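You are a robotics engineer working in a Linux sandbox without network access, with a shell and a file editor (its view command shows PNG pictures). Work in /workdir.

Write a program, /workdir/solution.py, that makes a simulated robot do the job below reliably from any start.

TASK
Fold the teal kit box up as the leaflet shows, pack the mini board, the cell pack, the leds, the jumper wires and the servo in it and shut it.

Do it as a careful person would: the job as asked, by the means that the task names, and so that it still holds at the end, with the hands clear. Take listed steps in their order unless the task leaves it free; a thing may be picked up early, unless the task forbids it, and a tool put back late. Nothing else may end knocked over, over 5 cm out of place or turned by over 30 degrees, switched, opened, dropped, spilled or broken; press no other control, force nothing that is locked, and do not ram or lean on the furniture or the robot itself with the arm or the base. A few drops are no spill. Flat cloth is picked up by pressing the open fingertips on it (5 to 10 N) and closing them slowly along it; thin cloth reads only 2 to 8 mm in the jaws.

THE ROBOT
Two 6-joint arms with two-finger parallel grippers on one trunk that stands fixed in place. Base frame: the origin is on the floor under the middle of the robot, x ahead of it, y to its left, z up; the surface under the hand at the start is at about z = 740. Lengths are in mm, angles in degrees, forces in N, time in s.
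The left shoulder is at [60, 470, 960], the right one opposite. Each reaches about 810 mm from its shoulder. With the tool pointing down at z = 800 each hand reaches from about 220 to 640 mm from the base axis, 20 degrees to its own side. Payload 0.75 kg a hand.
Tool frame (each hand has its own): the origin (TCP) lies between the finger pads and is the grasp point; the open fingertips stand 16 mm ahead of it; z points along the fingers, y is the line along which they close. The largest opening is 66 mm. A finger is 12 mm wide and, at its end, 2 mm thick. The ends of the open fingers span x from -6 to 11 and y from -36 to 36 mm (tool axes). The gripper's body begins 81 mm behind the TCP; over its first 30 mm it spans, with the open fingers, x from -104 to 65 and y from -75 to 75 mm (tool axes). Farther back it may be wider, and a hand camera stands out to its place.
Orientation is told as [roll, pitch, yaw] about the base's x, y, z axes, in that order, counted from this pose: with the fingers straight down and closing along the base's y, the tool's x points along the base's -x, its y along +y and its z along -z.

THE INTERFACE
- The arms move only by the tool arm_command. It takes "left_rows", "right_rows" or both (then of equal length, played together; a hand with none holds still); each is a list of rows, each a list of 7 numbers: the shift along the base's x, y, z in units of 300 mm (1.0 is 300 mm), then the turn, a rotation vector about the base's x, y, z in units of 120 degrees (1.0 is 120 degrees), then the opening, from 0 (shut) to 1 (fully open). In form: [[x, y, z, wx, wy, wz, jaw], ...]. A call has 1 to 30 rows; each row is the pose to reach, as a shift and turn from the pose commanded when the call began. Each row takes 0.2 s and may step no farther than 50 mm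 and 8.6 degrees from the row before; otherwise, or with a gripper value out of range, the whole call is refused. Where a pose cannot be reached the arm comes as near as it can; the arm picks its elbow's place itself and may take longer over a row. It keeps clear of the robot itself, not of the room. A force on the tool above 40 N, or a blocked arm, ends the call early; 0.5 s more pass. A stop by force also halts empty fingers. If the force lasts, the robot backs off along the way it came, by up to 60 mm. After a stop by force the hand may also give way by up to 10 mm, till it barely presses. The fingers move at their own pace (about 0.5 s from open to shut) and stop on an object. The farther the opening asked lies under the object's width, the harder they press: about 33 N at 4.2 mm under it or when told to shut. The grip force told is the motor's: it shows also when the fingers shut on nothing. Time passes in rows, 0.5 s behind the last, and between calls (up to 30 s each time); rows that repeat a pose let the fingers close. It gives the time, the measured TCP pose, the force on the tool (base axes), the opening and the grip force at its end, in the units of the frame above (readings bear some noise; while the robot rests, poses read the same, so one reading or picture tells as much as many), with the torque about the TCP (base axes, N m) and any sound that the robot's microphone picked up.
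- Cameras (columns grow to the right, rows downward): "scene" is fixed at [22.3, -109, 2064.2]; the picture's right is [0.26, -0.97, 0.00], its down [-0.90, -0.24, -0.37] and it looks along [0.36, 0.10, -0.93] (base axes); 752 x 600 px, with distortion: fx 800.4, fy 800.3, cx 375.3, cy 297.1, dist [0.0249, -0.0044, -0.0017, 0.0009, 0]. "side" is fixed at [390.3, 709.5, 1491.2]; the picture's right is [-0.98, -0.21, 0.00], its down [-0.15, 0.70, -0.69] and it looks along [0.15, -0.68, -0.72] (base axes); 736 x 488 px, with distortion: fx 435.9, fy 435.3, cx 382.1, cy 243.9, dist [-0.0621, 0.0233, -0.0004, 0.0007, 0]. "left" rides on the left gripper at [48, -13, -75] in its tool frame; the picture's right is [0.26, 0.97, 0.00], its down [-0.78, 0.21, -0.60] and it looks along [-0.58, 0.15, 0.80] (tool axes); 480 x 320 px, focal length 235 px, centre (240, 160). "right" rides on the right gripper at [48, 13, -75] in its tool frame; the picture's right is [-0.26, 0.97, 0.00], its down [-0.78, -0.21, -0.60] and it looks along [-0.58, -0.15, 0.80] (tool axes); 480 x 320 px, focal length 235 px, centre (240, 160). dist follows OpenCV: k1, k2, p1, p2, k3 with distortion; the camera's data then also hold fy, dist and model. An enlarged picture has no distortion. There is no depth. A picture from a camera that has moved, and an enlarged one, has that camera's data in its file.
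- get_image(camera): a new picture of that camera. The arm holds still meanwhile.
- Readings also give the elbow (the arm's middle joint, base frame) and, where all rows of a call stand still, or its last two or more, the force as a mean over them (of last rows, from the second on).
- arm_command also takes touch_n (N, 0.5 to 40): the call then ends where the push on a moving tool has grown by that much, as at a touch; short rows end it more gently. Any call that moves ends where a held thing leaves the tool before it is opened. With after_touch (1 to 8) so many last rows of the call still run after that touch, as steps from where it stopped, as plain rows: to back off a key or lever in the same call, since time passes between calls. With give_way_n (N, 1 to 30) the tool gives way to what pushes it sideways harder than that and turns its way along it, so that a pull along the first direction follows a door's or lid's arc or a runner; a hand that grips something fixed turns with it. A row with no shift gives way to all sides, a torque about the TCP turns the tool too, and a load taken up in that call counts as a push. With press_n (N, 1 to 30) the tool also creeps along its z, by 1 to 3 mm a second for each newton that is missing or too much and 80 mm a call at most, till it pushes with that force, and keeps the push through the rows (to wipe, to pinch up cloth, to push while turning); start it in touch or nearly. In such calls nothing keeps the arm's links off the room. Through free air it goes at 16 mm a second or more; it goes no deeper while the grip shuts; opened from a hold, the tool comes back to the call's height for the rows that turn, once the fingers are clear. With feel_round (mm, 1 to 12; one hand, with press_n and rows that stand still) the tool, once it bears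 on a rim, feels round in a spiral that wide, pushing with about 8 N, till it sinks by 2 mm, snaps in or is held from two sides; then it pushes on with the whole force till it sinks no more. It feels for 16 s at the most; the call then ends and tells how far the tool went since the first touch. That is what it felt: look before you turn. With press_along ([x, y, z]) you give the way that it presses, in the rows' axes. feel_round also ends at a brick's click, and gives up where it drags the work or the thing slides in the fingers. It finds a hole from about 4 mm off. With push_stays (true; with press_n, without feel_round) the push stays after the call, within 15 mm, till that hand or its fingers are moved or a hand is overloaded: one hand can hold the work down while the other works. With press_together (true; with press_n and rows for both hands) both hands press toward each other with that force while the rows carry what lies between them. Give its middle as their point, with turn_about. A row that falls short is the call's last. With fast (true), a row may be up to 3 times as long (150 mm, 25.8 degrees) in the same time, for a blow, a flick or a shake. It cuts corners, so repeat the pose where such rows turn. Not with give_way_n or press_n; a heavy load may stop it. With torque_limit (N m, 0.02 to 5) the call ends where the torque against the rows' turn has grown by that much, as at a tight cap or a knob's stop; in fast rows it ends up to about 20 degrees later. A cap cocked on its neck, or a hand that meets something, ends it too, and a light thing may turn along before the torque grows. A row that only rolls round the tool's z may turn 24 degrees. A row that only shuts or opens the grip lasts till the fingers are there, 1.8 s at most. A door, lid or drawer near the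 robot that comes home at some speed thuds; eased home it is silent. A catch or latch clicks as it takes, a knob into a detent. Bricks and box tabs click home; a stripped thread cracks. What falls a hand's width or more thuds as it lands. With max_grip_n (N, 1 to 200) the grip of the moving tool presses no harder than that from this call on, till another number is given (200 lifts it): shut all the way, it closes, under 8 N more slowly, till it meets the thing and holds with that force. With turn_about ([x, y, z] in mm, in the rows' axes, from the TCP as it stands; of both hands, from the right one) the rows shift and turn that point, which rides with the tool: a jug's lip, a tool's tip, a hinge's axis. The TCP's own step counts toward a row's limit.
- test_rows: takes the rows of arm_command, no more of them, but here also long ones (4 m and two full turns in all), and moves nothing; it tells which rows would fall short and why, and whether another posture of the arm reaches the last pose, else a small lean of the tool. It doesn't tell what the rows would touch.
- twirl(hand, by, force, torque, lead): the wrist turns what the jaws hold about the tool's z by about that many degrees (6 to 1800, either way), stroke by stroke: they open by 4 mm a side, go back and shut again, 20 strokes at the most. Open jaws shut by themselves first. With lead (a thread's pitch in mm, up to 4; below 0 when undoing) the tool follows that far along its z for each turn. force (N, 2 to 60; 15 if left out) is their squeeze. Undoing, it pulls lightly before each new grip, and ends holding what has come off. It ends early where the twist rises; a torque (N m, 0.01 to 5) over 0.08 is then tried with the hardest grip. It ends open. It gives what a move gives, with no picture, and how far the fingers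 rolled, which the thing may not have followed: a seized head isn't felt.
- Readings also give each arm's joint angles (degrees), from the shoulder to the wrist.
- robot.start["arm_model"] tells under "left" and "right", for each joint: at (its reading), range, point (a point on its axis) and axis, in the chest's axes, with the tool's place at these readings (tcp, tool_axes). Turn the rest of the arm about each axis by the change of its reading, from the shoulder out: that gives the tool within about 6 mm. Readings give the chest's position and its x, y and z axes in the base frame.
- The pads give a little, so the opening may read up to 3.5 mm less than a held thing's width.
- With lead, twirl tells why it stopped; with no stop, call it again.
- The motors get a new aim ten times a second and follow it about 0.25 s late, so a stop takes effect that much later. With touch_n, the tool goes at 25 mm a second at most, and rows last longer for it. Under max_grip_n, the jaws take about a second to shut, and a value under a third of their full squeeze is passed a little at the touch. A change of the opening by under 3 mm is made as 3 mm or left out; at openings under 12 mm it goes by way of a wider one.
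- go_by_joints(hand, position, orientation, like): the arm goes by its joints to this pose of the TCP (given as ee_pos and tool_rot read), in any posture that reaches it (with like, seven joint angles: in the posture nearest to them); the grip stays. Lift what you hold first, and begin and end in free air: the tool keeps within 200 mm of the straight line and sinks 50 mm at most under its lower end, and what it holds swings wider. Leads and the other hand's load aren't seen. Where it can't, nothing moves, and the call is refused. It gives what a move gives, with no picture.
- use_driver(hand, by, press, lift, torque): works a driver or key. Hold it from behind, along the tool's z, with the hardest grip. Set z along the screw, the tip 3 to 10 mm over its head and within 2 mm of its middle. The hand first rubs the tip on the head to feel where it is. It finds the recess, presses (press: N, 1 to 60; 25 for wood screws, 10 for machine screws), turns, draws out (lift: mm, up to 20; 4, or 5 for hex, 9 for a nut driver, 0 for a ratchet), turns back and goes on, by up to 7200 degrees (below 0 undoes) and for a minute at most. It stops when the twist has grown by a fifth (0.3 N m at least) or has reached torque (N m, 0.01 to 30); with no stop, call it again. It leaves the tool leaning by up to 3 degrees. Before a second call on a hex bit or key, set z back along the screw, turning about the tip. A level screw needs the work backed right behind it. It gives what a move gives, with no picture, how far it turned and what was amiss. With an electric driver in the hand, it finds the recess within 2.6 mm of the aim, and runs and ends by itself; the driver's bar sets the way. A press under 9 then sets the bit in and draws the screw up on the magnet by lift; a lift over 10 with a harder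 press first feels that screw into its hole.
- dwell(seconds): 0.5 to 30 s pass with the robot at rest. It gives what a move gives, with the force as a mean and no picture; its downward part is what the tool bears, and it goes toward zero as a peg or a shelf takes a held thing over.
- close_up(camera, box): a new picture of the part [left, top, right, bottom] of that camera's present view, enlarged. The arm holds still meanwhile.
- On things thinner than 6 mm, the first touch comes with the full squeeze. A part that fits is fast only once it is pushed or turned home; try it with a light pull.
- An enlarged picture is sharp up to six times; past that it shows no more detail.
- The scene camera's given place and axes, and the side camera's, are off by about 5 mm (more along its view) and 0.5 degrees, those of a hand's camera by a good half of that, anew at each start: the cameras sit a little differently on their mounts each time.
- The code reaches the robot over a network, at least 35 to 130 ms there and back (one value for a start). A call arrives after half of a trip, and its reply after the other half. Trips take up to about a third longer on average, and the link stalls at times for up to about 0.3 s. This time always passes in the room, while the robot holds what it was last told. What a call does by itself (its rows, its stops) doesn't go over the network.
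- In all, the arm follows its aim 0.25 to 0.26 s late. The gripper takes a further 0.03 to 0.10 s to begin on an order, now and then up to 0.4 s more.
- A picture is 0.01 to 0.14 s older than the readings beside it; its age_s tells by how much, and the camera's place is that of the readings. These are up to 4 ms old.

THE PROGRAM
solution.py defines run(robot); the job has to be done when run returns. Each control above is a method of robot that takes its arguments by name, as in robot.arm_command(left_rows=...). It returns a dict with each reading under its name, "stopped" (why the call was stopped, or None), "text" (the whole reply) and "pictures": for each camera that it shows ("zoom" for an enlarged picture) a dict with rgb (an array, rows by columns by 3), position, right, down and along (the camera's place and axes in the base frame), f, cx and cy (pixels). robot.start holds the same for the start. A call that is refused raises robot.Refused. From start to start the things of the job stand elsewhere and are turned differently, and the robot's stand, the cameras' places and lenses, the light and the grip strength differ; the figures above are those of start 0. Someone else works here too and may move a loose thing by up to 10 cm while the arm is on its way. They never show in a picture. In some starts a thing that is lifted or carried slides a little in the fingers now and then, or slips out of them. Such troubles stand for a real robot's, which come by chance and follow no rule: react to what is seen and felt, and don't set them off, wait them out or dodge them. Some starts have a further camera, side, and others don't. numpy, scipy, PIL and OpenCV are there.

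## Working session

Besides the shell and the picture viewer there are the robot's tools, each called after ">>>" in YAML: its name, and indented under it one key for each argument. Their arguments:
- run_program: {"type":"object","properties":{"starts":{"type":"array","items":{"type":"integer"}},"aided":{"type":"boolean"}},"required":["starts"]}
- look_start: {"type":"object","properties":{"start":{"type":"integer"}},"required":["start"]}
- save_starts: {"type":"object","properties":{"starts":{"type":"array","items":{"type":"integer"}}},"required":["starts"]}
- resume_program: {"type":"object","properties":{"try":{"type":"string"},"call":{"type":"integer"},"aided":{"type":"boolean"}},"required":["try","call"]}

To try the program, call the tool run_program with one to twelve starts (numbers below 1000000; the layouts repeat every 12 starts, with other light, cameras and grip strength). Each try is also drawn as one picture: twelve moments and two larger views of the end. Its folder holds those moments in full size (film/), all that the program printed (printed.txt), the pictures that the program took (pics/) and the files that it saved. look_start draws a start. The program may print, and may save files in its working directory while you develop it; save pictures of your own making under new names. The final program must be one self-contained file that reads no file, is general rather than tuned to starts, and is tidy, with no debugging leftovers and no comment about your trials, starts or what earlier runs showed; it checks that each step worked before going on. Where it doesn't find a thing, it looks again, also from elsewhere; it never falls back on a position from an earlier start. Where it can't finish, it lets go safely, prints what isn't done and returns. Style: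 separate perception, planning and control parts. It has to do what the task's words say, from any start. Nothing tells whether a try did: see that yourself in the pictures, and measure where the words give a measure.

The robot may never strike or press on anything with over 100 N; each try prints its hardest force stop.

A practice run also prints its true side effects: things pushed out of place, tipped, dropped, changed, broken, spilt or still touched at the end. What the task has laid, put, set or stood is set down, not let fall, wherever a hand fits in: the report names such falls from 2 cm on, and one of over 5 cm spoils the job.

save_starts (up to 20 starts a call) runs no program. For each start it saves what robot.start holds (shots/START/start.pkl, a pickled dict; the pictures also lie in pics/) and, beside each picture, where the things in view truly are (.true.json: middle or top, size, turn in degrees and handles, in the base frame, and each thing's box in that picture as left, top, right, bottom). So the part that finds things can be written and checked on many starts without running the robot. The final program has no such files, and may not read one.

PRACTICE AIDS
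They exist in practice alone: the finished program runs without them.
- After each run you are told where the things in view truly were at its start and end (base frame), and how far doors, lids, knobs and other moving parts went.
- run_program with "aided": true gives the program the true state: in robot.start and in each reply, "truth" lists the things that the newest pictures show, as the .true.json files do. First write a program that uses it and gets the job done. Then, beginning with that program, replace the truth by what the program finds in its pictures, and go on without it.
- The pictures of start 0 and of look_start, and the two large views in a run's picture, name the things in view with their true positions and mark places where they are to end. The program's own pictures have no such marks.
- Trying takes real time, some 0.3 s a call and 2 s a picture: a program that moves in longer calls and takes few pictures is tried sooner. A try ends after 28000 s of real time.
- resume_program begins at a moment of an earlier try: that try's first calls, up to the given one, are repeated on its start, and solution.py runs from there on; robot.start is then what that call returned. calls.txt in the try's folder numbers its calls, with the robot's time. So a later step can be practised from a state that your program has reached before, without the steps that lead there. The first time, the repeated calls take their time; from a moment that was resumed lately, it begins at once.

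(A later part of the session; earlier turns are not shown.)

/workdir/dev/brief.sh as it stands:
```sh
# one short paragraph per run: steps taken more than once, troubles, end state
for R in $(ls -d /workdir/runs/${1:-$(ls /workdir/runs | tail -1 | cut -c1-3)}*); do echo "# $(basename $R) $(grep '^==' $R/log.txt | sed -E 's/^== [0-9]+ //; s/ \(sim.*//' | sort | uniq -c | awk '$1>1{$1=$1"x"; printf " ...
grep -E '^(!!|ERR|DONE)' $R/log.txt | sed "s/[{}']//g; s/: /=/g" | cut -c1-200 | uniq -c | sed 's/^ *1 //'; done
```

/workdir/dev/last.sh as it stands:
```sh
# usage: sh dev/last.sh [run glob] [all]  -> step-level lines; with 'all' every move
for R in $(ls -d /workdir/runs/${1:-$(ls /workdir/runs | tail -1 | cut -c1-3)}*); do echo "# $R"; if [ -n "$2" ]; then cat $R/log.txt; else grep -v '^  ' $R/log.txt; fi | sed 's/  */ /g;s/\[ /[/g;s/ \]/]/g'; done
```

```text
truly, at the start (base frame, mm): teal kit box middle [438.0, 108.0, 741.0], turned 13.0 degrees; mini board middle [393.0, -211.0, 748.0], turned -26.0 degrees; teal kit box inside top [437.0, 110.0, 743.0], turned 13.0 degrees; cell pack middle [513.0, -192.0, 748.0], turned -170.0 degrees; leds middle [639.0, -224.0, 748.0], turned 82.0 degrees; jumper wires middle [629.0, -72.0, 748.0], turned -138.0 degrees; servo middle [306.0, -224.0, 749.0], turned -157.0 degrees; teal kit box left side middle [320.0, 81.0, 741.0], turned to 0.0 degrees (shut 90.0, open 0.0); teal kit box left back ear middle [296.0, 185.0, 741.0], turned to 0.0 degrees (shut 90.0, open 0.0); teal kit box left front ear middle [346.0, -24.0, 741.0], turned to -0.0 degrees (shut 90.0, open 0.0); teal kit box back wall middle [412.0, 216.0, 741.0], turned to -0.0 degrees (shut 90.0, open 0.0); teal kit box front wall middle [463.0, 1.0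, 741.0], turned to -0.0 degrees (shut 90.0, open 0.0); teal kit box wall top middle [471.0, -31.0, 741.0], turned to -0.0 degrees (shut 90.0, open 0.0); teal kit box inner wall middle [478.0, -62.0, 741.0], turned to -0.0 degrees (shut 90.0, open 0.0); teal kit box left lid wing middle [281.0, 297.0, 741.0], turned to 0.0 degrees (shut 90.0, open 0.0); teal kit box right side middle [555.0, 136.0, 741.0], turned to -0.0 degrees (shut 90.0, open 0.0)
truly, at the end (base frame, mm): teal kit box middle [402.0, -128.0, 741.0], turned 0.0 degrees; mini board middle [363.0, -97.0, 751.0], turned 90.0 degrees; teal kit box inside top [402.0, -126.0, 743.0], turned 0.0 degrees; cell pack middle [448.0, -160.0, 751.0], turned -91.0 degrees; leds middle [401.0, -167.0, 751.0], turned 90.0 degrees; jumper wires middle [412.0, -96.0, 751.0], turned 86.0 degrees; servo middle [353.0, -168.0, 752.0], turned -90.0 degrees; purple keycap middle [345.0, 542.0, 746.0], turned -92.0 degrees; green keycap middle [345.0, 592.0, 746.0], turned -88.0 degrees; orange keycap middle [345.0, 492.0, 746.0], turned -87.0 degrees; blue keycap middle [397.0, 542.0, 746.0], turned -94.0 degrees; white keycap middle [397.0, 592.0, 746.0], turned -96.0 degrees; red keycap middle [397.0, 492.0, 746.0], turned -90.0 degrees; yellow keycap middle [449.0, 542.0, 746.0], turned -83.0 degrees; pink keycap middle [449.0, 592.0, 746.0], turned -89.0 degrees; keypad case middle [445.0, 712.0, 757.0], turned -90.0 degrees
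truly, parts that move: teal kit box left side turns from 90 (shut) to 0 (open) degrees: 0 at the start, 0 to 161 on the way, 89.7 at the end; teal kit box left back ear turns from 90 (shut) to 0 (open) degrees: 0 at the start, -76.4 to 166.6 on the way, 89.6 at the end; teal kit box left front ear turns from 90 (shut) to 0 (open) degrees: -0 at the start, -74.8 to 166.3 on the way, 89.6 at the end; teal kit box back wall turns from 90 (shut) to 0 (open) degrees: -0 at the start, -0.1 to 90.4 on the way, 87.9 at the end; teal kit box front wall turns from 90 (shut) to 0 (open) degrees: -0 at the start, -0 to 90.5 on the way, 89.6 at the end; teal kit box wall top turns from 90 (shut) to 0 (open) degrees: -0 at the start, -0.1 to 98.2 on the way, 90 at the end; teal kit box inner wall turns from 90 (shut) to 0 (open) degrees: -0 at the start, -0.9 to 108.9 on the way, 90.3 at the end; teal kit box left lid wing turns from 90 (shut) to 0 (open) degrees: 0 at the start, 0 to 172 on the way, 88.4 at the end
pack the mini board: the mini board is no longer where it was

start 305: the program ran to its end; ended at 951 s after 622 calls; force stops 0; side effects: none; picture: runs/064_start305/film.png
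truly, at the start (base frame, mm): teal kit box middle [484.0, 54.0, 741.0], turned -9.0 degrees; mini board middle [351.0, -266.0, 748.0], turned 45.0 degrees; teal kit box inside top [485.0, 56.0, 743.0], turned -9.0 degrees; cell pack middle [464.0, -201.0, 748.0], turned 157.0 degrees; leds middle [620.0, -281.0, 748.0], turned 96.0 degrees; jumper wires middle [469.0, -364.0, 748.0], turned 36.0 degrees; servo middle [512.0, -283.0, 749.0], turned -125.0 degrees; teal kit box left side middle [365.0, 73.0, 741.0], turned to 0.0 degrees (shut 90.0, open 0.0); teal kit box left front ear middle [349.0, -34.0, 741.0], turned to -0.0 degrees (shut 90.0, open 0.0); teal kit box front wall middle [468.0, -55.0, 741.0], turned to -0.0 degrees (shut 90.0, open 0.0); teal kit box wall top middle [463.0, -87.0, 741.0], turned to -0.0 degrees (shut 90.0, open 0.0); teal kit box left back ear middle [381.0, 179.0, 741.0], turned to 0.0 degrees (shut 90.0, open 0.0); teal kit box inner wall middle [458.0, -119.0, 741.0], turned to -0.0 degrees (shut 90.0, open 0.0); teal kit box back wall middle [501.0, 164.0, 741.0], turned to -0.0 degrees (shut 90.0, open 0.0); teal kit box right side middle [604.0, 36.0, 741.0], turned to -0.0 degrees (shut 90.0, open 0.0); teal kit box right front ear middle [587.0, -70.0, 741.0], turned to -0.0 degrees (shut 90.0, open 0.0)
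truly, at the end (base frame, mm): teal kit box middle [403.0, -123.0, 741.0], turned -1.0 degrees; mini board middle [364.0, -90.0, 751.0], turned -91.0 degrees; teal kit box inside top [403.0, -122.0, 743.0], turned -1.0 degrees; cell pack middle [446.0, -154.0, 751.0], turned -91.0 degrees; leds middle [400.0, -160.0, 751.0], turned 89.0 degrees; jumper wires middle [413.0, -89.0, 751.0], turned 89.0 degrees; servo middle [351.0, -160.0, 752.0], turned -92.0 degrees; green keycap middle [345.0, 492.0, 746.0], turned -88.0 degrees; white keycap middle [397.0, 493.0, 746.0], turned -96.0 degrees; purple keycap middle [345.0, 442.0, 746.0], turned -92.0 degrees; keypad case middle [445.0, 613.0, 757.0], turned -90.0 degrees; blue keycap middle [397.0, 443.0, 746.0], turned -94.0 degrees; pink keycap middle [449.0, 492.0, 746.0], turned -89.0 degrees; orange keycap middle [345.0, 393.0, 746.0], turned -87.0 degrees; yellow keycap middle [449.0, 443.0, 746.0], turned -83.0 degrees; red keycap middle [397.0, 393.0, 746.0], turned -90.0 degrees
truly, parts that move: teal kit box left side turns from 90 (shut) to 0 (open) degrees: 0 at the start, 0 to 161.6 on the way, 89.6 at the end; teal kit box left front ear turns from 90 (shut) to 0 (open) degrees: -0 at the start, -78.8 to 167 on the way, 89.6 at the end; teal kit box front wall turns from 90 (shut) to 0 (open) degrees: -0 at the start, -0 to 90.5 on the way, 89.6 at the end; teal kit box wall top turns from 90 (shut) to 0 (open) degrees: -0 at the start, -0.1 to 97.9 on the way, 89.4 at the end; teal kit box left back ear turns from 90 (shut) to 0 (open) degrees: 0 at the start, -78.8 to 165.1 on the way, 89.6 at the end; teal kit box inner wall turns from 90 (shut) to 0 (open) degrees: -0 at the start, -0 to 110.5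 on the way, 90.9 at the end; teal kit box back wall turns from 90 (shut) to 0 (open) degrees: -0 at the start, -0.1 to 90.4 on the way, 87.9 at the end; teal kit box right side turns from 90 (shut) to 0 (open) degrees: -0 at the start, -0 to 161.3 on the way, 89.2 at the end

start 307: the program ran to its end; ended at 920 s after 589 calls; force stops 0; side effects: none; picture: runs/064_start307/film.png
truly, at the start (base frame, mm): teal kit box middle [408.0, 71.0, 741.0], turned -17.0 degrees; mini board middle [266.0, -293.0, 748.0], turned -140.0 degrees; teal kit box inside top [409.0, 73.0, 743.0], turned -17.0 degrees; cell pack middle [355.0, -231.0, 748.0], turned -18.0 degrees; leds middle [535.0, -279.0, 748.0], turned 28.0 degrees; jumper wires middle [507.0, -176.0, 748.0], turned 33.0 degrees; servo middle [459.0, -353.0, 749.0], turned 84.0 degrees; teal kit box left front ear middle [262.0, 2.0, 741.0], turned to -0.0 degrees (shut 90.0, open 0.0); teal kit box left side middle [293.0, 106.0, 741.0], turned to 0.0 degrees (shut 90.0, open 0.0); teal kit box front wall middle [376.0, -35.0, 741.0], turned to -0.0 degrees (shut 90.0, open 0.0); teal kit box wall top middle [367.0, -66.0, 741.0], turned to -0.0 degrees (shut 90.0, open 0.0); teal kit box inner wall middle [358.0, -97.0, 741.0], turned to -0.0 degrees (shut 90.0, open 0.0); teal kit box left back ear middle [323.0, 209.0, 741.0], turned to 0.0 degrees (shut 90.0, open 0.0); teal kit box right front ear middle [493.0, -66.0, 741.0], turned to -0.0 degrees (shut 90.0, open 0.0); teal kit box back wall middle [440.0, 177.0, 741.0], turned to -0.0 degrees (shut 90.0, open 0.0); teal kit box right side middle [524.0, 37.0, 741.0], turned to -0.0 degrees (shut 90.0, open 0.0)
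truly, at the end (base frame, mm): teal kit box middle [397.0, -127.0, 741.0], turned -1.0 degrees; mini board middle [360.0, -94.0, 751.0], turned -91.0 degrees; teal kit box inside top [397.0, -125.0, 743.0], turned -1.0 degrees; cell pack middle [446.0, -157.0, 751.0], turned -90.0 degrees; leds middle [401.0, -162.0, 751.0], turned 89.0 degrees; jumper wires middle [410.0, -96.0, 751.0], turned -91.0 degrees; servo middle [353.0, -161.0, 752.0], turned 89.0 degrees; blue keycap middle [347.0, 493.0, 746.0], turned -94.0 degrees; orange keycap middle [295.0, 443.0, 746.0], turned -87.0 degrees; yellow keycap middle [399.0, 493.0, 746.0], turned -83.0 degrees; red keycap middle [347.0, 443.0, 746.0], turned -90.0 degrees; brass knob middle [465.0, 522.0, 748.0], turned -90.0 degrees; brass knob middle [465.0, 462.0, 748.0], turned -90.0 degrees; teal kit box wall top middle [395.0, -205.0, 800.0], turned to 88.3 degrees (shut 90.0, open 0.0); teal kit box left front ear middle [333.0, -204.0, 771.0], turned to 89.6 degrees (shut 90.0, open 0.0); teal kit box front wall middle [395.0, -209.0, 771.0], turned to 89.5 degrees (shut 90.0, open 0.0)
truly, parts that move: teal kit box left front ear turns from 90 (shut) to 0 (open) degrees: -0 at the start, -77.2 to 166.7 on the way, 89.6 at the end; teal kit box left side turns from 90 (shut) to 0 (open) degrees: 0 at the start, 0 to 161.7 on the way, 89.2 at the end; teal kit box front wall turns from 90 (shut) to 0 (open) degrees: -0 at the start, -0 to 90.5 on the way, 89.5 at the end; teal kit box wall top turns from 90 (shut) to 0 (open) degrees: -0 at the start, -0.1 to 98.2 on the way, 88.3 at the end; teal kit box inner wall turns from 90 (shut) to 0 (open) degrees: -0 at the start, -0.8 to 110.8 on the way, 91 at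 the end; teal kit box left back ear turns from 90 (shut) to 0 (open) degrees: 0 at the start, -78.9 to 166.7 on the way, 89.6 at the end; teal kit box right front ear turns from 90 (shut) to 0 (open) degrees: -0 at the start, -77.8 to 167.1 on the way, 89.6 at the end; teal kit box back wall turns from 90 (shut) to 0 (open) degrees: -0 at the start, -0.1 to 90.4 on the way, 87.9 at the end
put the cell pack aside: the cell pack is not in the fingers

start 308: the program ran to its end; ended at 1012 s after 659 calls; force stops 0; side effects: none; picture: runs/064_start308/film.png
truly, at the start (base frame, mm): teal kit box middle [399.0, 109.0, 741.0], turned -5.0 degrees; mini board middle [374.0, -278.0, 748.0], turned 172.0 degrees; teal kit box inside top [399.0, 111.0, 743.0], turned -5.0 degrees; cell pack middle [507.0, -140.0, 748.0], turned 19.0 degrees; leds middle [584.0, -275.0, 748.0], turned -5.0 degrees; jumper wires middle [325.0, -191.0, 748.0], turned -91.0 degrees; servo middle [650.0, -153.0, 749.0], turned -31.0 degrees; teal kit box left front ear middle [269.0, 12.0, 741.0], turned to -0.0 degrees (shut 90.0, open 0.0); teal kit box left side middle [278.0, 119.0, 741.0], turned to 0.0 degrees (shut 90.0, open 0.0); teal kit box front wall middle [389.0, -1.0, 741.0], turned to -0.0 degrees (shut 90.0, open 0.0); teal kit box wall top middle [386.0, -34.0, 741.0], turned to -0.0 degrees (shut 90.0, open 0.0); teal kit box inner wall middle [384.0, -65.0, 741.0], turned to -0.0 degrees (shut 90.0, open 0.0); teal kit box left back ear middle [288.0, 226.0, 741.0], turned to 0.0 degrees (shut 90.0, open 0.0); teal kit box back wall middle [408.0, 219.0, 741.0], turned to -0.0 degrees (shut 90.0, open 0.0); teal kit box right front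 ear middle [510.0, -8.0, 741.0], turned to -0.0 degrees (shut 90.0, open 0.0); teal kit box right side middle [519.0, 99.0, 741.0], turned to -0.0 degrees (shut 90.0, open 0.0)
truly, at the end (base frame, mm): teal kit box middle [406.0, -120.0, 741.0], turned 0.0 degrees; mini board middle [366.0, -89.0, 751.0], turned 90.0 degrees; teal kit box inside top [406.0, -119.0, 743.0], turned 0.0 degrees; cell pack middle [449.0, -154.0, 751.0], turned 89.0 degrees; leds middle [411.0, -157.0, 751.0], turned -94.0 degrees; jumper wires middle [416.0, -89.0, 751.0], turned -91.0 degrees; servo middle [361.0, -158.0, 752.0], turned -91.0 degrees; purple keycap middle [345.0, 542.0, 746.0], turned -92.0 degrees; green keycap middle [345.0, 592.0, 746.0], turned -88.0 degrees; orange keycap middle [345.0, 492.0, 746.0], turned -87.0 degrees; blue keycap middle [397.0, 542.0, 746.0], turned -94.0 degrees; white keycap middle [397.0, 592.0, 746.0], turned -96.0 degrees; red keycap middle [397.0, 492.0, 746.0], turned -90.0 degrees; yellow keycap middle [449.0, 542.0, 746.0], turned -83.0 degrees; pink keycap middle [449.0, 592.0, 746.0], turned -89.0 degrees; keypad case middle [445.0, 712.0, 757.0], turned -90.0 degrees
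truly, parts that move: teal kit box left front ear turns from 90 (shut) to 0 (open) degrees: -0 at the start, -77.9 to 166.1 on the way, 89.6 at the end; teal kit box left side turns from 90 (shut) to 0 (open) degrees: 0 at the start, 0 to 161.7 on the way, 89.7 at the end; teal kit box front wall turns from 90 (shut) to 0 (open) degrees: -0 at the start, -0.6 to 90.6 on the way, 89.5 at the end; teal kit box wall top turns from 90 (shut) to 0 (open) degrees: -0 at the start, -0.1 to 98.1 on the way, 88.8 at the end; teal kit box inner wall turns from 90 (shut) to 0 (open) degrees: -0 at the start, -1.4 to 109.8 on the way, 90.5 at the end; teal kit box left back ear turns from 90 (shut) to 0 (open) degrees: 0 at the start, -78.9 to 168.1 on the way, 89.6 at the end; teal kit box back wall turns from 90 (shut) to 0 (open) degrees: -0 at the start, -0.1 to 90.4 on the way, 87.9 at the end; teal kit box right front ear turns from 90 (shut) to 0 (open) degrees: -0 at the start, -71.3 to 166.2 on the way, 89.6 at the end

start 309: the program ran to its end; ended at 984 s after 662 calls; force stops 0; side effects: none; picture: runs/064_start309/film.png
truly, at the start (base frame, mm): teal kit box middle [397.0, 6.0, 741.0], turned 20.0 degrees; mini board middle [438.0, -372.0, 748.0], turned -51.0 degrees; teal kit box inside top [396.0, 7.0, 743.0], turned 20.0 degrees; cell pack middle [437.0, -278.0, 748.0], turned -85.0 degrees; leds middle [303.0, -343.0, 748.0], turned 69.0 degrees; jumper wires middle [544.0, -240.0, 748.0], turned -45.0 degrees; servo middle [314.0, -211.0, 749.0], turned -50.0 degrees; teal kit box left side middle [283.0, -35.0, 741.0], turned to 0.0 degrees (shut 90.0, open 0.0); teal kit box left back ear middle [247.0, 66.0, 741.0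], turned to 0.0 degrees (shut 90.0, open 0.0); teal kit box left front ear middle [320.0, -136.0, 741.0], turned to -0.0 degrees (shut 90.0, open 0.0); teal kit box back wall middle [359.0, 110.0, 741.0], turned to -0.0 degrees (shut 90.0, open 0.0); teal kit box front wall middle [434.0, -98.0, 741.0], turned to -0.0 degrees (shut 90.0, open 0.0); teal kit box left lid wing middle [219.0, 175.0, 741.0], turned to 0.0 degrees (shut 90.0, open 0.0); teal kit box wall top middle [445.0, -129.0, 741.0], turned to -0.0 degrees (shut 90.0, open 0.0); teal kit box lid middle [323.0, 209.0, 741.0], turned to -0.0 degrees (shut 90.0, open 0.0); teal kit box inner wall middle [456.0, -159.0, 741.0], turned to -0.0 degrees (shut 90.0, open 0.0)
truly, at the end (base frame, mm): teal kit box middle [403.0, -126.0, 741.0], turned 0.0 degrees; mini board middle [366.0, -95.0, 751.0], turned -90.0 degrees; teal kit box inside top [403.0, -124.0, 743.0], turned 0.0 degrees; cell pack middle [449.0, -157.0, 751.0], turned -91.0 degrees; leds middle [409.0, -162.0, 751.0], turned 88.0 degrees; jumper wires middle [415.0, -95.0, 751.0], turned -91.0 degrees; servo middle [360.0, -161.0, 752.0], turned -89.0 degrees; green keycap middle [345.0, 492.0, 746.0], turned -88.0 degrees; white keycap middle [397.0, 492.0, 746.0], turned -96.0 degrees; purple keycap middle [345.0, 442.0, 746.0], turned -92.0 degrees; keypad case middle [445.0, 612.0, 757.0], turned -90.0 degrees; blue keycap middle [397.0, 442.0, 746.0], turned -94.0 degrees; pink keycap middle [449.0, 492.0, 746.0], turned -89.0 degrees; orange keycap middle [345.0, 392.0, 746.0], turned -87.0 degrees; yellow keycap middle [449.0, 442.0, 746.0], turned -83.0 degrees; red keycap middle [397.0, 392.0, 746.0], turned -90.0 degrees
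truly, parts that move: teal kit box left side turns from 90 (shut) to 0 (open) degrees: 0 at the start, 0 to 161.6 on the way, 89.6 at the end; teal kit box left back ear turns from 90 (shut) to 0 (open) degrees: 0 at the start, -78.9 to 167.2 on the way, 89.8 at the end; teal kit box left front ear turns from 90 (shut) to 0 (open) degrees: -0 at the start, -77.5 to 165.6 on the way, 89.6 at the end; teal kit box back wall turns from 90 (shut) to 0 (open) degrees: -0 at the start, -0.1 to 90.4 on the way, 87.9 at the end; teal kit box front wall turns from 90 (shut) to 0 (open) degrees: -0 at the start, -0.1 to 90.6 on the way, 89.6 at the end; teal kit box left lid wing turns from 90 (shut) to 0 (open) degrees: 0 at the start, 0 to 172 on the way, 88.5 at the end; teal kit box wall top turns from 90 (shut) to 0 (open) degrees: -0 at the start, -0.1 to 98.1 on the way, 82 at the end; teal kit box lid turns from 90 (shut) to 0 (open) degrees: -0 at the start, -0.5 to 94.3 on the way, 94.3 at the end

start 311: the program ran to its end; ended at 944 s after 610 calls; force stops 0; side effects: none; picture: runs/064_start311/film.png
truly, at the start (base frame, mm): teal kit box middle [472.0, 147.0, 741.0], turned -18.0 degrees; mini board middle [519.0, -233.0, 748.0], turned 2.0 degrees; teal kit box inside top [473.0, 148.0, 743.0], turned -18.0 degrees; cell pack middle [499.0, -135.0, 748.0], turned 92.0 degrees; leds middle [392.0, -205.0, 748.0], turned 14.0 degrees; jumper wires middle [671.0, -125.0, 748.0], turned 53.0 degrees; servo middle [617.0, -213.0, 749.0], turned 166.0 degrees; teal kit box left front ear middle [324.0, 83.0, 741.0], turned to -0.0 degrees (shut 90.0, open 0.0); teal kit box left side middle [358.0, 185.0, 741.0], turned to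 0.0 degrees (shut 90.0, open 0.0); teal kit box front wall middle [437.0, 42.0, 741.0], turned to -0.0 degrees (shut 90.0, open 0.0); teal kit box wall top middle [427.0, 11.0, 741.0], turned to -0.0 degrees (shut 90.0, open 0.0); teal kit box left back ear middle [392.0, 287.0, 741.0], turned to 0.0 degrees (shut 90.0, open 0.0); teal kit box inner wall middle [417.0, -19.0, 741.0], turned to -0.0 degrees (shut 90.0, open 0.0); teal kit box back wall middle [508.0, 252.0, 741.0], turned to -0.0 degrees (shut 90.0, open 0.0); teal kit box right front ear middle [553.0, 7.0, 741.0], turned to -0.0 degrees (shut 90.0, open 0.0); teal kit box right side middle [587.0, 109.0, 741.0], turned to -0.0 degrees (shut 90.0, open 0.0)
truly, at the end (base frame, mm): teal kit box middle [402.0, -120.0, 741.0], turned 0.0 degrees; mini board middle [364.0, -82.0, 751.0], turned 89.0 degrees; teal kit box inside top [402.0, -118.0, 743.0], turned 0.0 degrees; cell pack middle [449.0, -149.0, 751.0], turned -90.0 degrees; leds middle [407.0, -158.0, 751.0], turned -92.0 degrees; jumper wires middle [414.0, -84.0, 751.0], turned 90.0 degrees; servo middle [360.0, -154.0, 752.0], turned 90.0 degrees; purple keycap middle [395.0, 542.0, 746.0], turned -92.0 degrees; green keycap middle [395.0, 592.0, 746.0], turned -88.0 degrees; orange keycap middle [395.0, 492.0, 746.0], turned -87.0 degrees; blue keycap middle [447.0, 542.0, 746.0], turned -94.0 degrees; white keycap middle [447.0, 592.0, 746.0], turned -96.0 degrees; red keycap middle [447.0, 492.0, 746.0], turned -90.0 degrees; yellow keycap middle [499.0, 542.0, 746.0], turned -83.0 degrees; pink keycap middle [499.0, 592.0, 746.0], turned -89.0 degrees; keypad case middle [495.0, 712.0, 757.0], turned -90.0 degrees
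truly, parts that move: teal kit box left front ear turns from 90 (shut) to 0 (open) degrees: -0 at the start, -76.8 to 167.2 on the way, 89.6 at the end; teal kit box left side turns from 90 (shut) to 0 (open) degrees: 0 at the start, 0 to 161.3 on the way, 89.2 at the end; teal kit box front wall turns from 90 (shut) to 0 (open) degrees: -0 at the start, -0 to 90.5 on the way, 89.5 at the end; teal kit box wall top turns from 90 (shut) to 0 (open) degrees: -0 at the start, -0.1 to 98.2 on the way, 88.8 at the end; teal kit box left back ear turns from 90 (shut) to 0 (open) degrees: 0 at the start, -76.7 to 169.1 on the way, 89.6 at the end; teal kit box inner wall turns from 90 (shut) to 0 (open) degrees: -0 at the start, -1.1 to 109.4 on the way, 90.5 at the end; teal kit box back wall turns from 90 (shut) to 0 (open) degrees: -0 at the start, -0.1 to 90.4 on the way, 87.9 at the end; teal kit box right front ear turns from 90 (shut) to 0 (open) degrees: -0 at the start, -78.8 to 169.6 on the way, 89.6 at the end
```

```bash
cd /workdir; sh dev/brief.sh 064; sh dev/last.sh 064_start300 all | awk '/shut the lid/{f=1} f' | cut -c1-220
```

```text
# 064_start158 2x pack the leds; 
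DONE 601 sim 907 real 511 NW=90, FW=90, nfe=90, WT=90, IW=90, BW=88, nbe=90, FAR=89, ffe=90, LID=94, nwg=88, fbe=90, fwg=89, TK=85
# 064_start159 2x pack the cell pack; 
!! pack the cell pack=the cell pack is not in the fingers
DONE 614 sim 895 real 509 NW=90, nbe=90, BW=88, nfe=90, FW=90, WT=82, FAR=89, nwg=88, LID=94, fbe=90, fwg=89, ffe=90, IW=97, TK=86
# 064_start161 
DONE 589 sim 908 real 499 NW=90, nfe=90, nbe=90, FW=90, WT=88, BW=88, IW=91, nwg=89, FAR=89, LID=94, fbe=90, fwg=89, ffe=90, TK=85
# 064_start166 
DONE 596 sim 890 real 500 FW=90, WT=89, nfe=90, IW=90, NW=90, ffe=90, FAR=89, BW=88, nbe=90, LID=94, nwg=89, fbe=90, fwg=89, TK=86
# 064_start300 2x move the box for the front; 2x pack the cell pack; 
!! scene sees servo None None None
!! scene sees jumper wires [ 4.8 -5.6] 0 [70. 30. 16.]
!! shut the lid=stopped in row 7 (right hand)=the force on the tool passed its limit at 40 N (the readings are from after the stop); the commanded pose is now the measured one
ERR Trouble(the box does not look as it should) look:453 < look:50 < take:101 < take:74 < work:87 < go:94
# 064_start301 2x fold the near wall; 2x pack the jumper wires; 7x pack the mini board; 
!! scene sees mini board None None None
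!! pack the mini board=the mini board is no longer where it was
!! pack the jumper wires=the jumper wires is not in the fingers
!! scene sees mini board None None None
!! pack the mini board=the mini board is no longer where it was
!! scene sees servo None None None
!! scene sees mini board None None None
!! pack the mini board=the mini board is no longer where it was
!! scene sees mini board None None None
!! pack the mini board=the mini board is no longer where it was
!! scene sees mini board None None None
!! pack the mini board=the mini board is no longer where it was
!! scene sees mini board None None None
!! pack the mini board=the mini board is no longer where it was
ERR Trouble(could not pack the mini board) take:93 < take:74 < work:87 < go:94
# 064_start304 2x fold the near wall; 2x pack the leds; 2x pack the mini board; 2x pack the servo; 
!! scene sees mini board None None None
!! pack the mini board=the mini board is no longer where it was
DONE 668 sim 1006 real 551 NW=90, nbe=90, nfe=90, BW=88, FW=90, WT=90, IW=90, nwg=88, FAR=90, TK=84, LID=94, fbe=90, fwg=89, ffe=90
# 064_start305 
!! scene sees servo None None None
DONE 622 sim 948 real 535 NW=90, nfe=90, FW=90, WT=89, nbe=90, IW=91, BW=88, FAR=89, ffe=90, LID=94, nwg=89, fbe=90, fwg=89, TK=84
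# 064_start307 
!! put the cell pack aside=the cell pack is not in the fingers
DONE 589 sim 920 real 517 nfe=90, NW=89, FW=90, WT=88, IW=91, nbe=90, ffe=90, BW=88, FAR=89, nwg=88, LID=94, fbe=90, fwg=88, TK=85
# 064_start308 3x crease the wall's top; 2x pack the servo; 
DONE 659 sim 1012 real 553 nfe=90, NW=90, FW=90, WT=89, IW=90, nbe=90, BW=88, ffe=90, FAR=89, TK=85, LID=94, nwg=88, fbe=90, fwg=89
# 064_start309 3x crease the wall's top; 2x move the box for the front; 2x pack the servo; 
DONE 662 sim 984 real 537 NW=90, nbe=90, nfe=90, BW=88, FW=90, nwg=88, WT=82, LID=94, IW=97, fbe=90, FAR=89, fwg=89, ffe=90, TK=85
# 064_start311 2x pack the jumper wires; 
DONE 610 sim 943 real 513 nfe=90, NW=89, FW=90, WT=89, nbe=90, IW=90, BW=88, ffe=90, FAR=90, nwg=88, LID=94, fbe=90, fwg=89, TK=86
== 618 shut the lid (sim 928 real 507)
 619 press:24 R -1,-81,106 e -1,1,-4 F -5,-2,1 | 
 620 look [411. -126.9] 0.9 q0.93 err [-0.4 0.1 0.5] LID=-1(12)
 621 press:28 R -2,-82,70 e -2,-0,-4 F 1,0,2 | 
 622 press:29 R -2,-82,60 e -2,0,-1 F 1,-1,21 | 
 623 look [411.1 -126.9] 0.9 q0.93 err [-0.3 -0.8 0.5] LID=-1(12)
 624 shut_lid:412 L -2,343,56 e -2,-0,-1 F -3,0,4 | LID=-0 
 625 shut_lid:413 L -2,61,77 e -2,-5,0 F -4,6,4 | nbe=90 BW=90 LID=54 
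 626 shut_lid:416 R 2,-136,135 e 2,-1,-0 F 2,-0,-2 | fbe=90 
 627 shut_lid:418 L -2,58,66 e -2,-1,-1 F -4,7,4 | LID=68 
 628 shut_lid:419 R 3,-67,95 e 3,-4,-0 F -4,-8,4 | BW=87 TK=86 LID=74 
 629 shut_lid:422 L 1,61,64 e 1,3,-1 F -7,13,10 R 5,-70,85 e 5,-6,-0 F 2,-8,7 | 
 630 shut_lid:422 L 1,58,66 e 1,-0,3 F -8,14,10 R 5,-72,76 e 5,-6,-0 F 1,-7,4 | box(408,-120,0 y1 t0) BW=90 TK=95 LID=70 
 631 shut_lid:422 L 3,57,66 e 3,-0,7 F -7,15,12 R 4,-72,66 e 4,-3,0 F 1,-5,4 | box(410,-120,0 y1 t0) TK=99 
 632 shut_lid:423 R -2,-110,127 e -2,0,-3 F -0,1,-3 | box(411,-122,0 y1 t0) TK=97 
 633 shut_lid:424 L 5,53,67 e 5,-3,13 F -5,10,14 | box(412,-125,0 y2 t0) 
 634 shut_lid:425 R 2,-45,104 e 2,10,19 F -4,-1,21 | WT=90 
 635 shut_lid:426 L 6,52,69 e 0,0,0 F 1,-1,2 | WT=94 IW=85 STOP:stopped in row 7 (right hand): the force on the tool passed 
!! shut the lid: stopped in row 7 (right hand): the force on the tool passed its limit at 40 N (the readings are from after the stop); the commanded pose is now the measured one
 636 let_go:111 R -3,-90,134 e -6,-0,-16 F 6,3,-11 | box(406,-171,14 y3 t9) BW=87 TK=55 LID=61 
 637 let_go:111 L 2,79,135 e -0,2,-7 F 5,-8,-0 | box(409,-169,20 y2 t13) BW=84 
 638 take:100 L 3,79,164 e 0,1,-6 F -0,-0,-3 | 
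 640 take:100 R 0,-90,167 e -3,-1,-3 F -0,0,-4 | box(412,-158,33 y2 t22) BW=81 LID=56 
ERR Trouble('the box does not look as it should') look:453 < look:50 < take:101 < take:74 < work:87 < go:94
```

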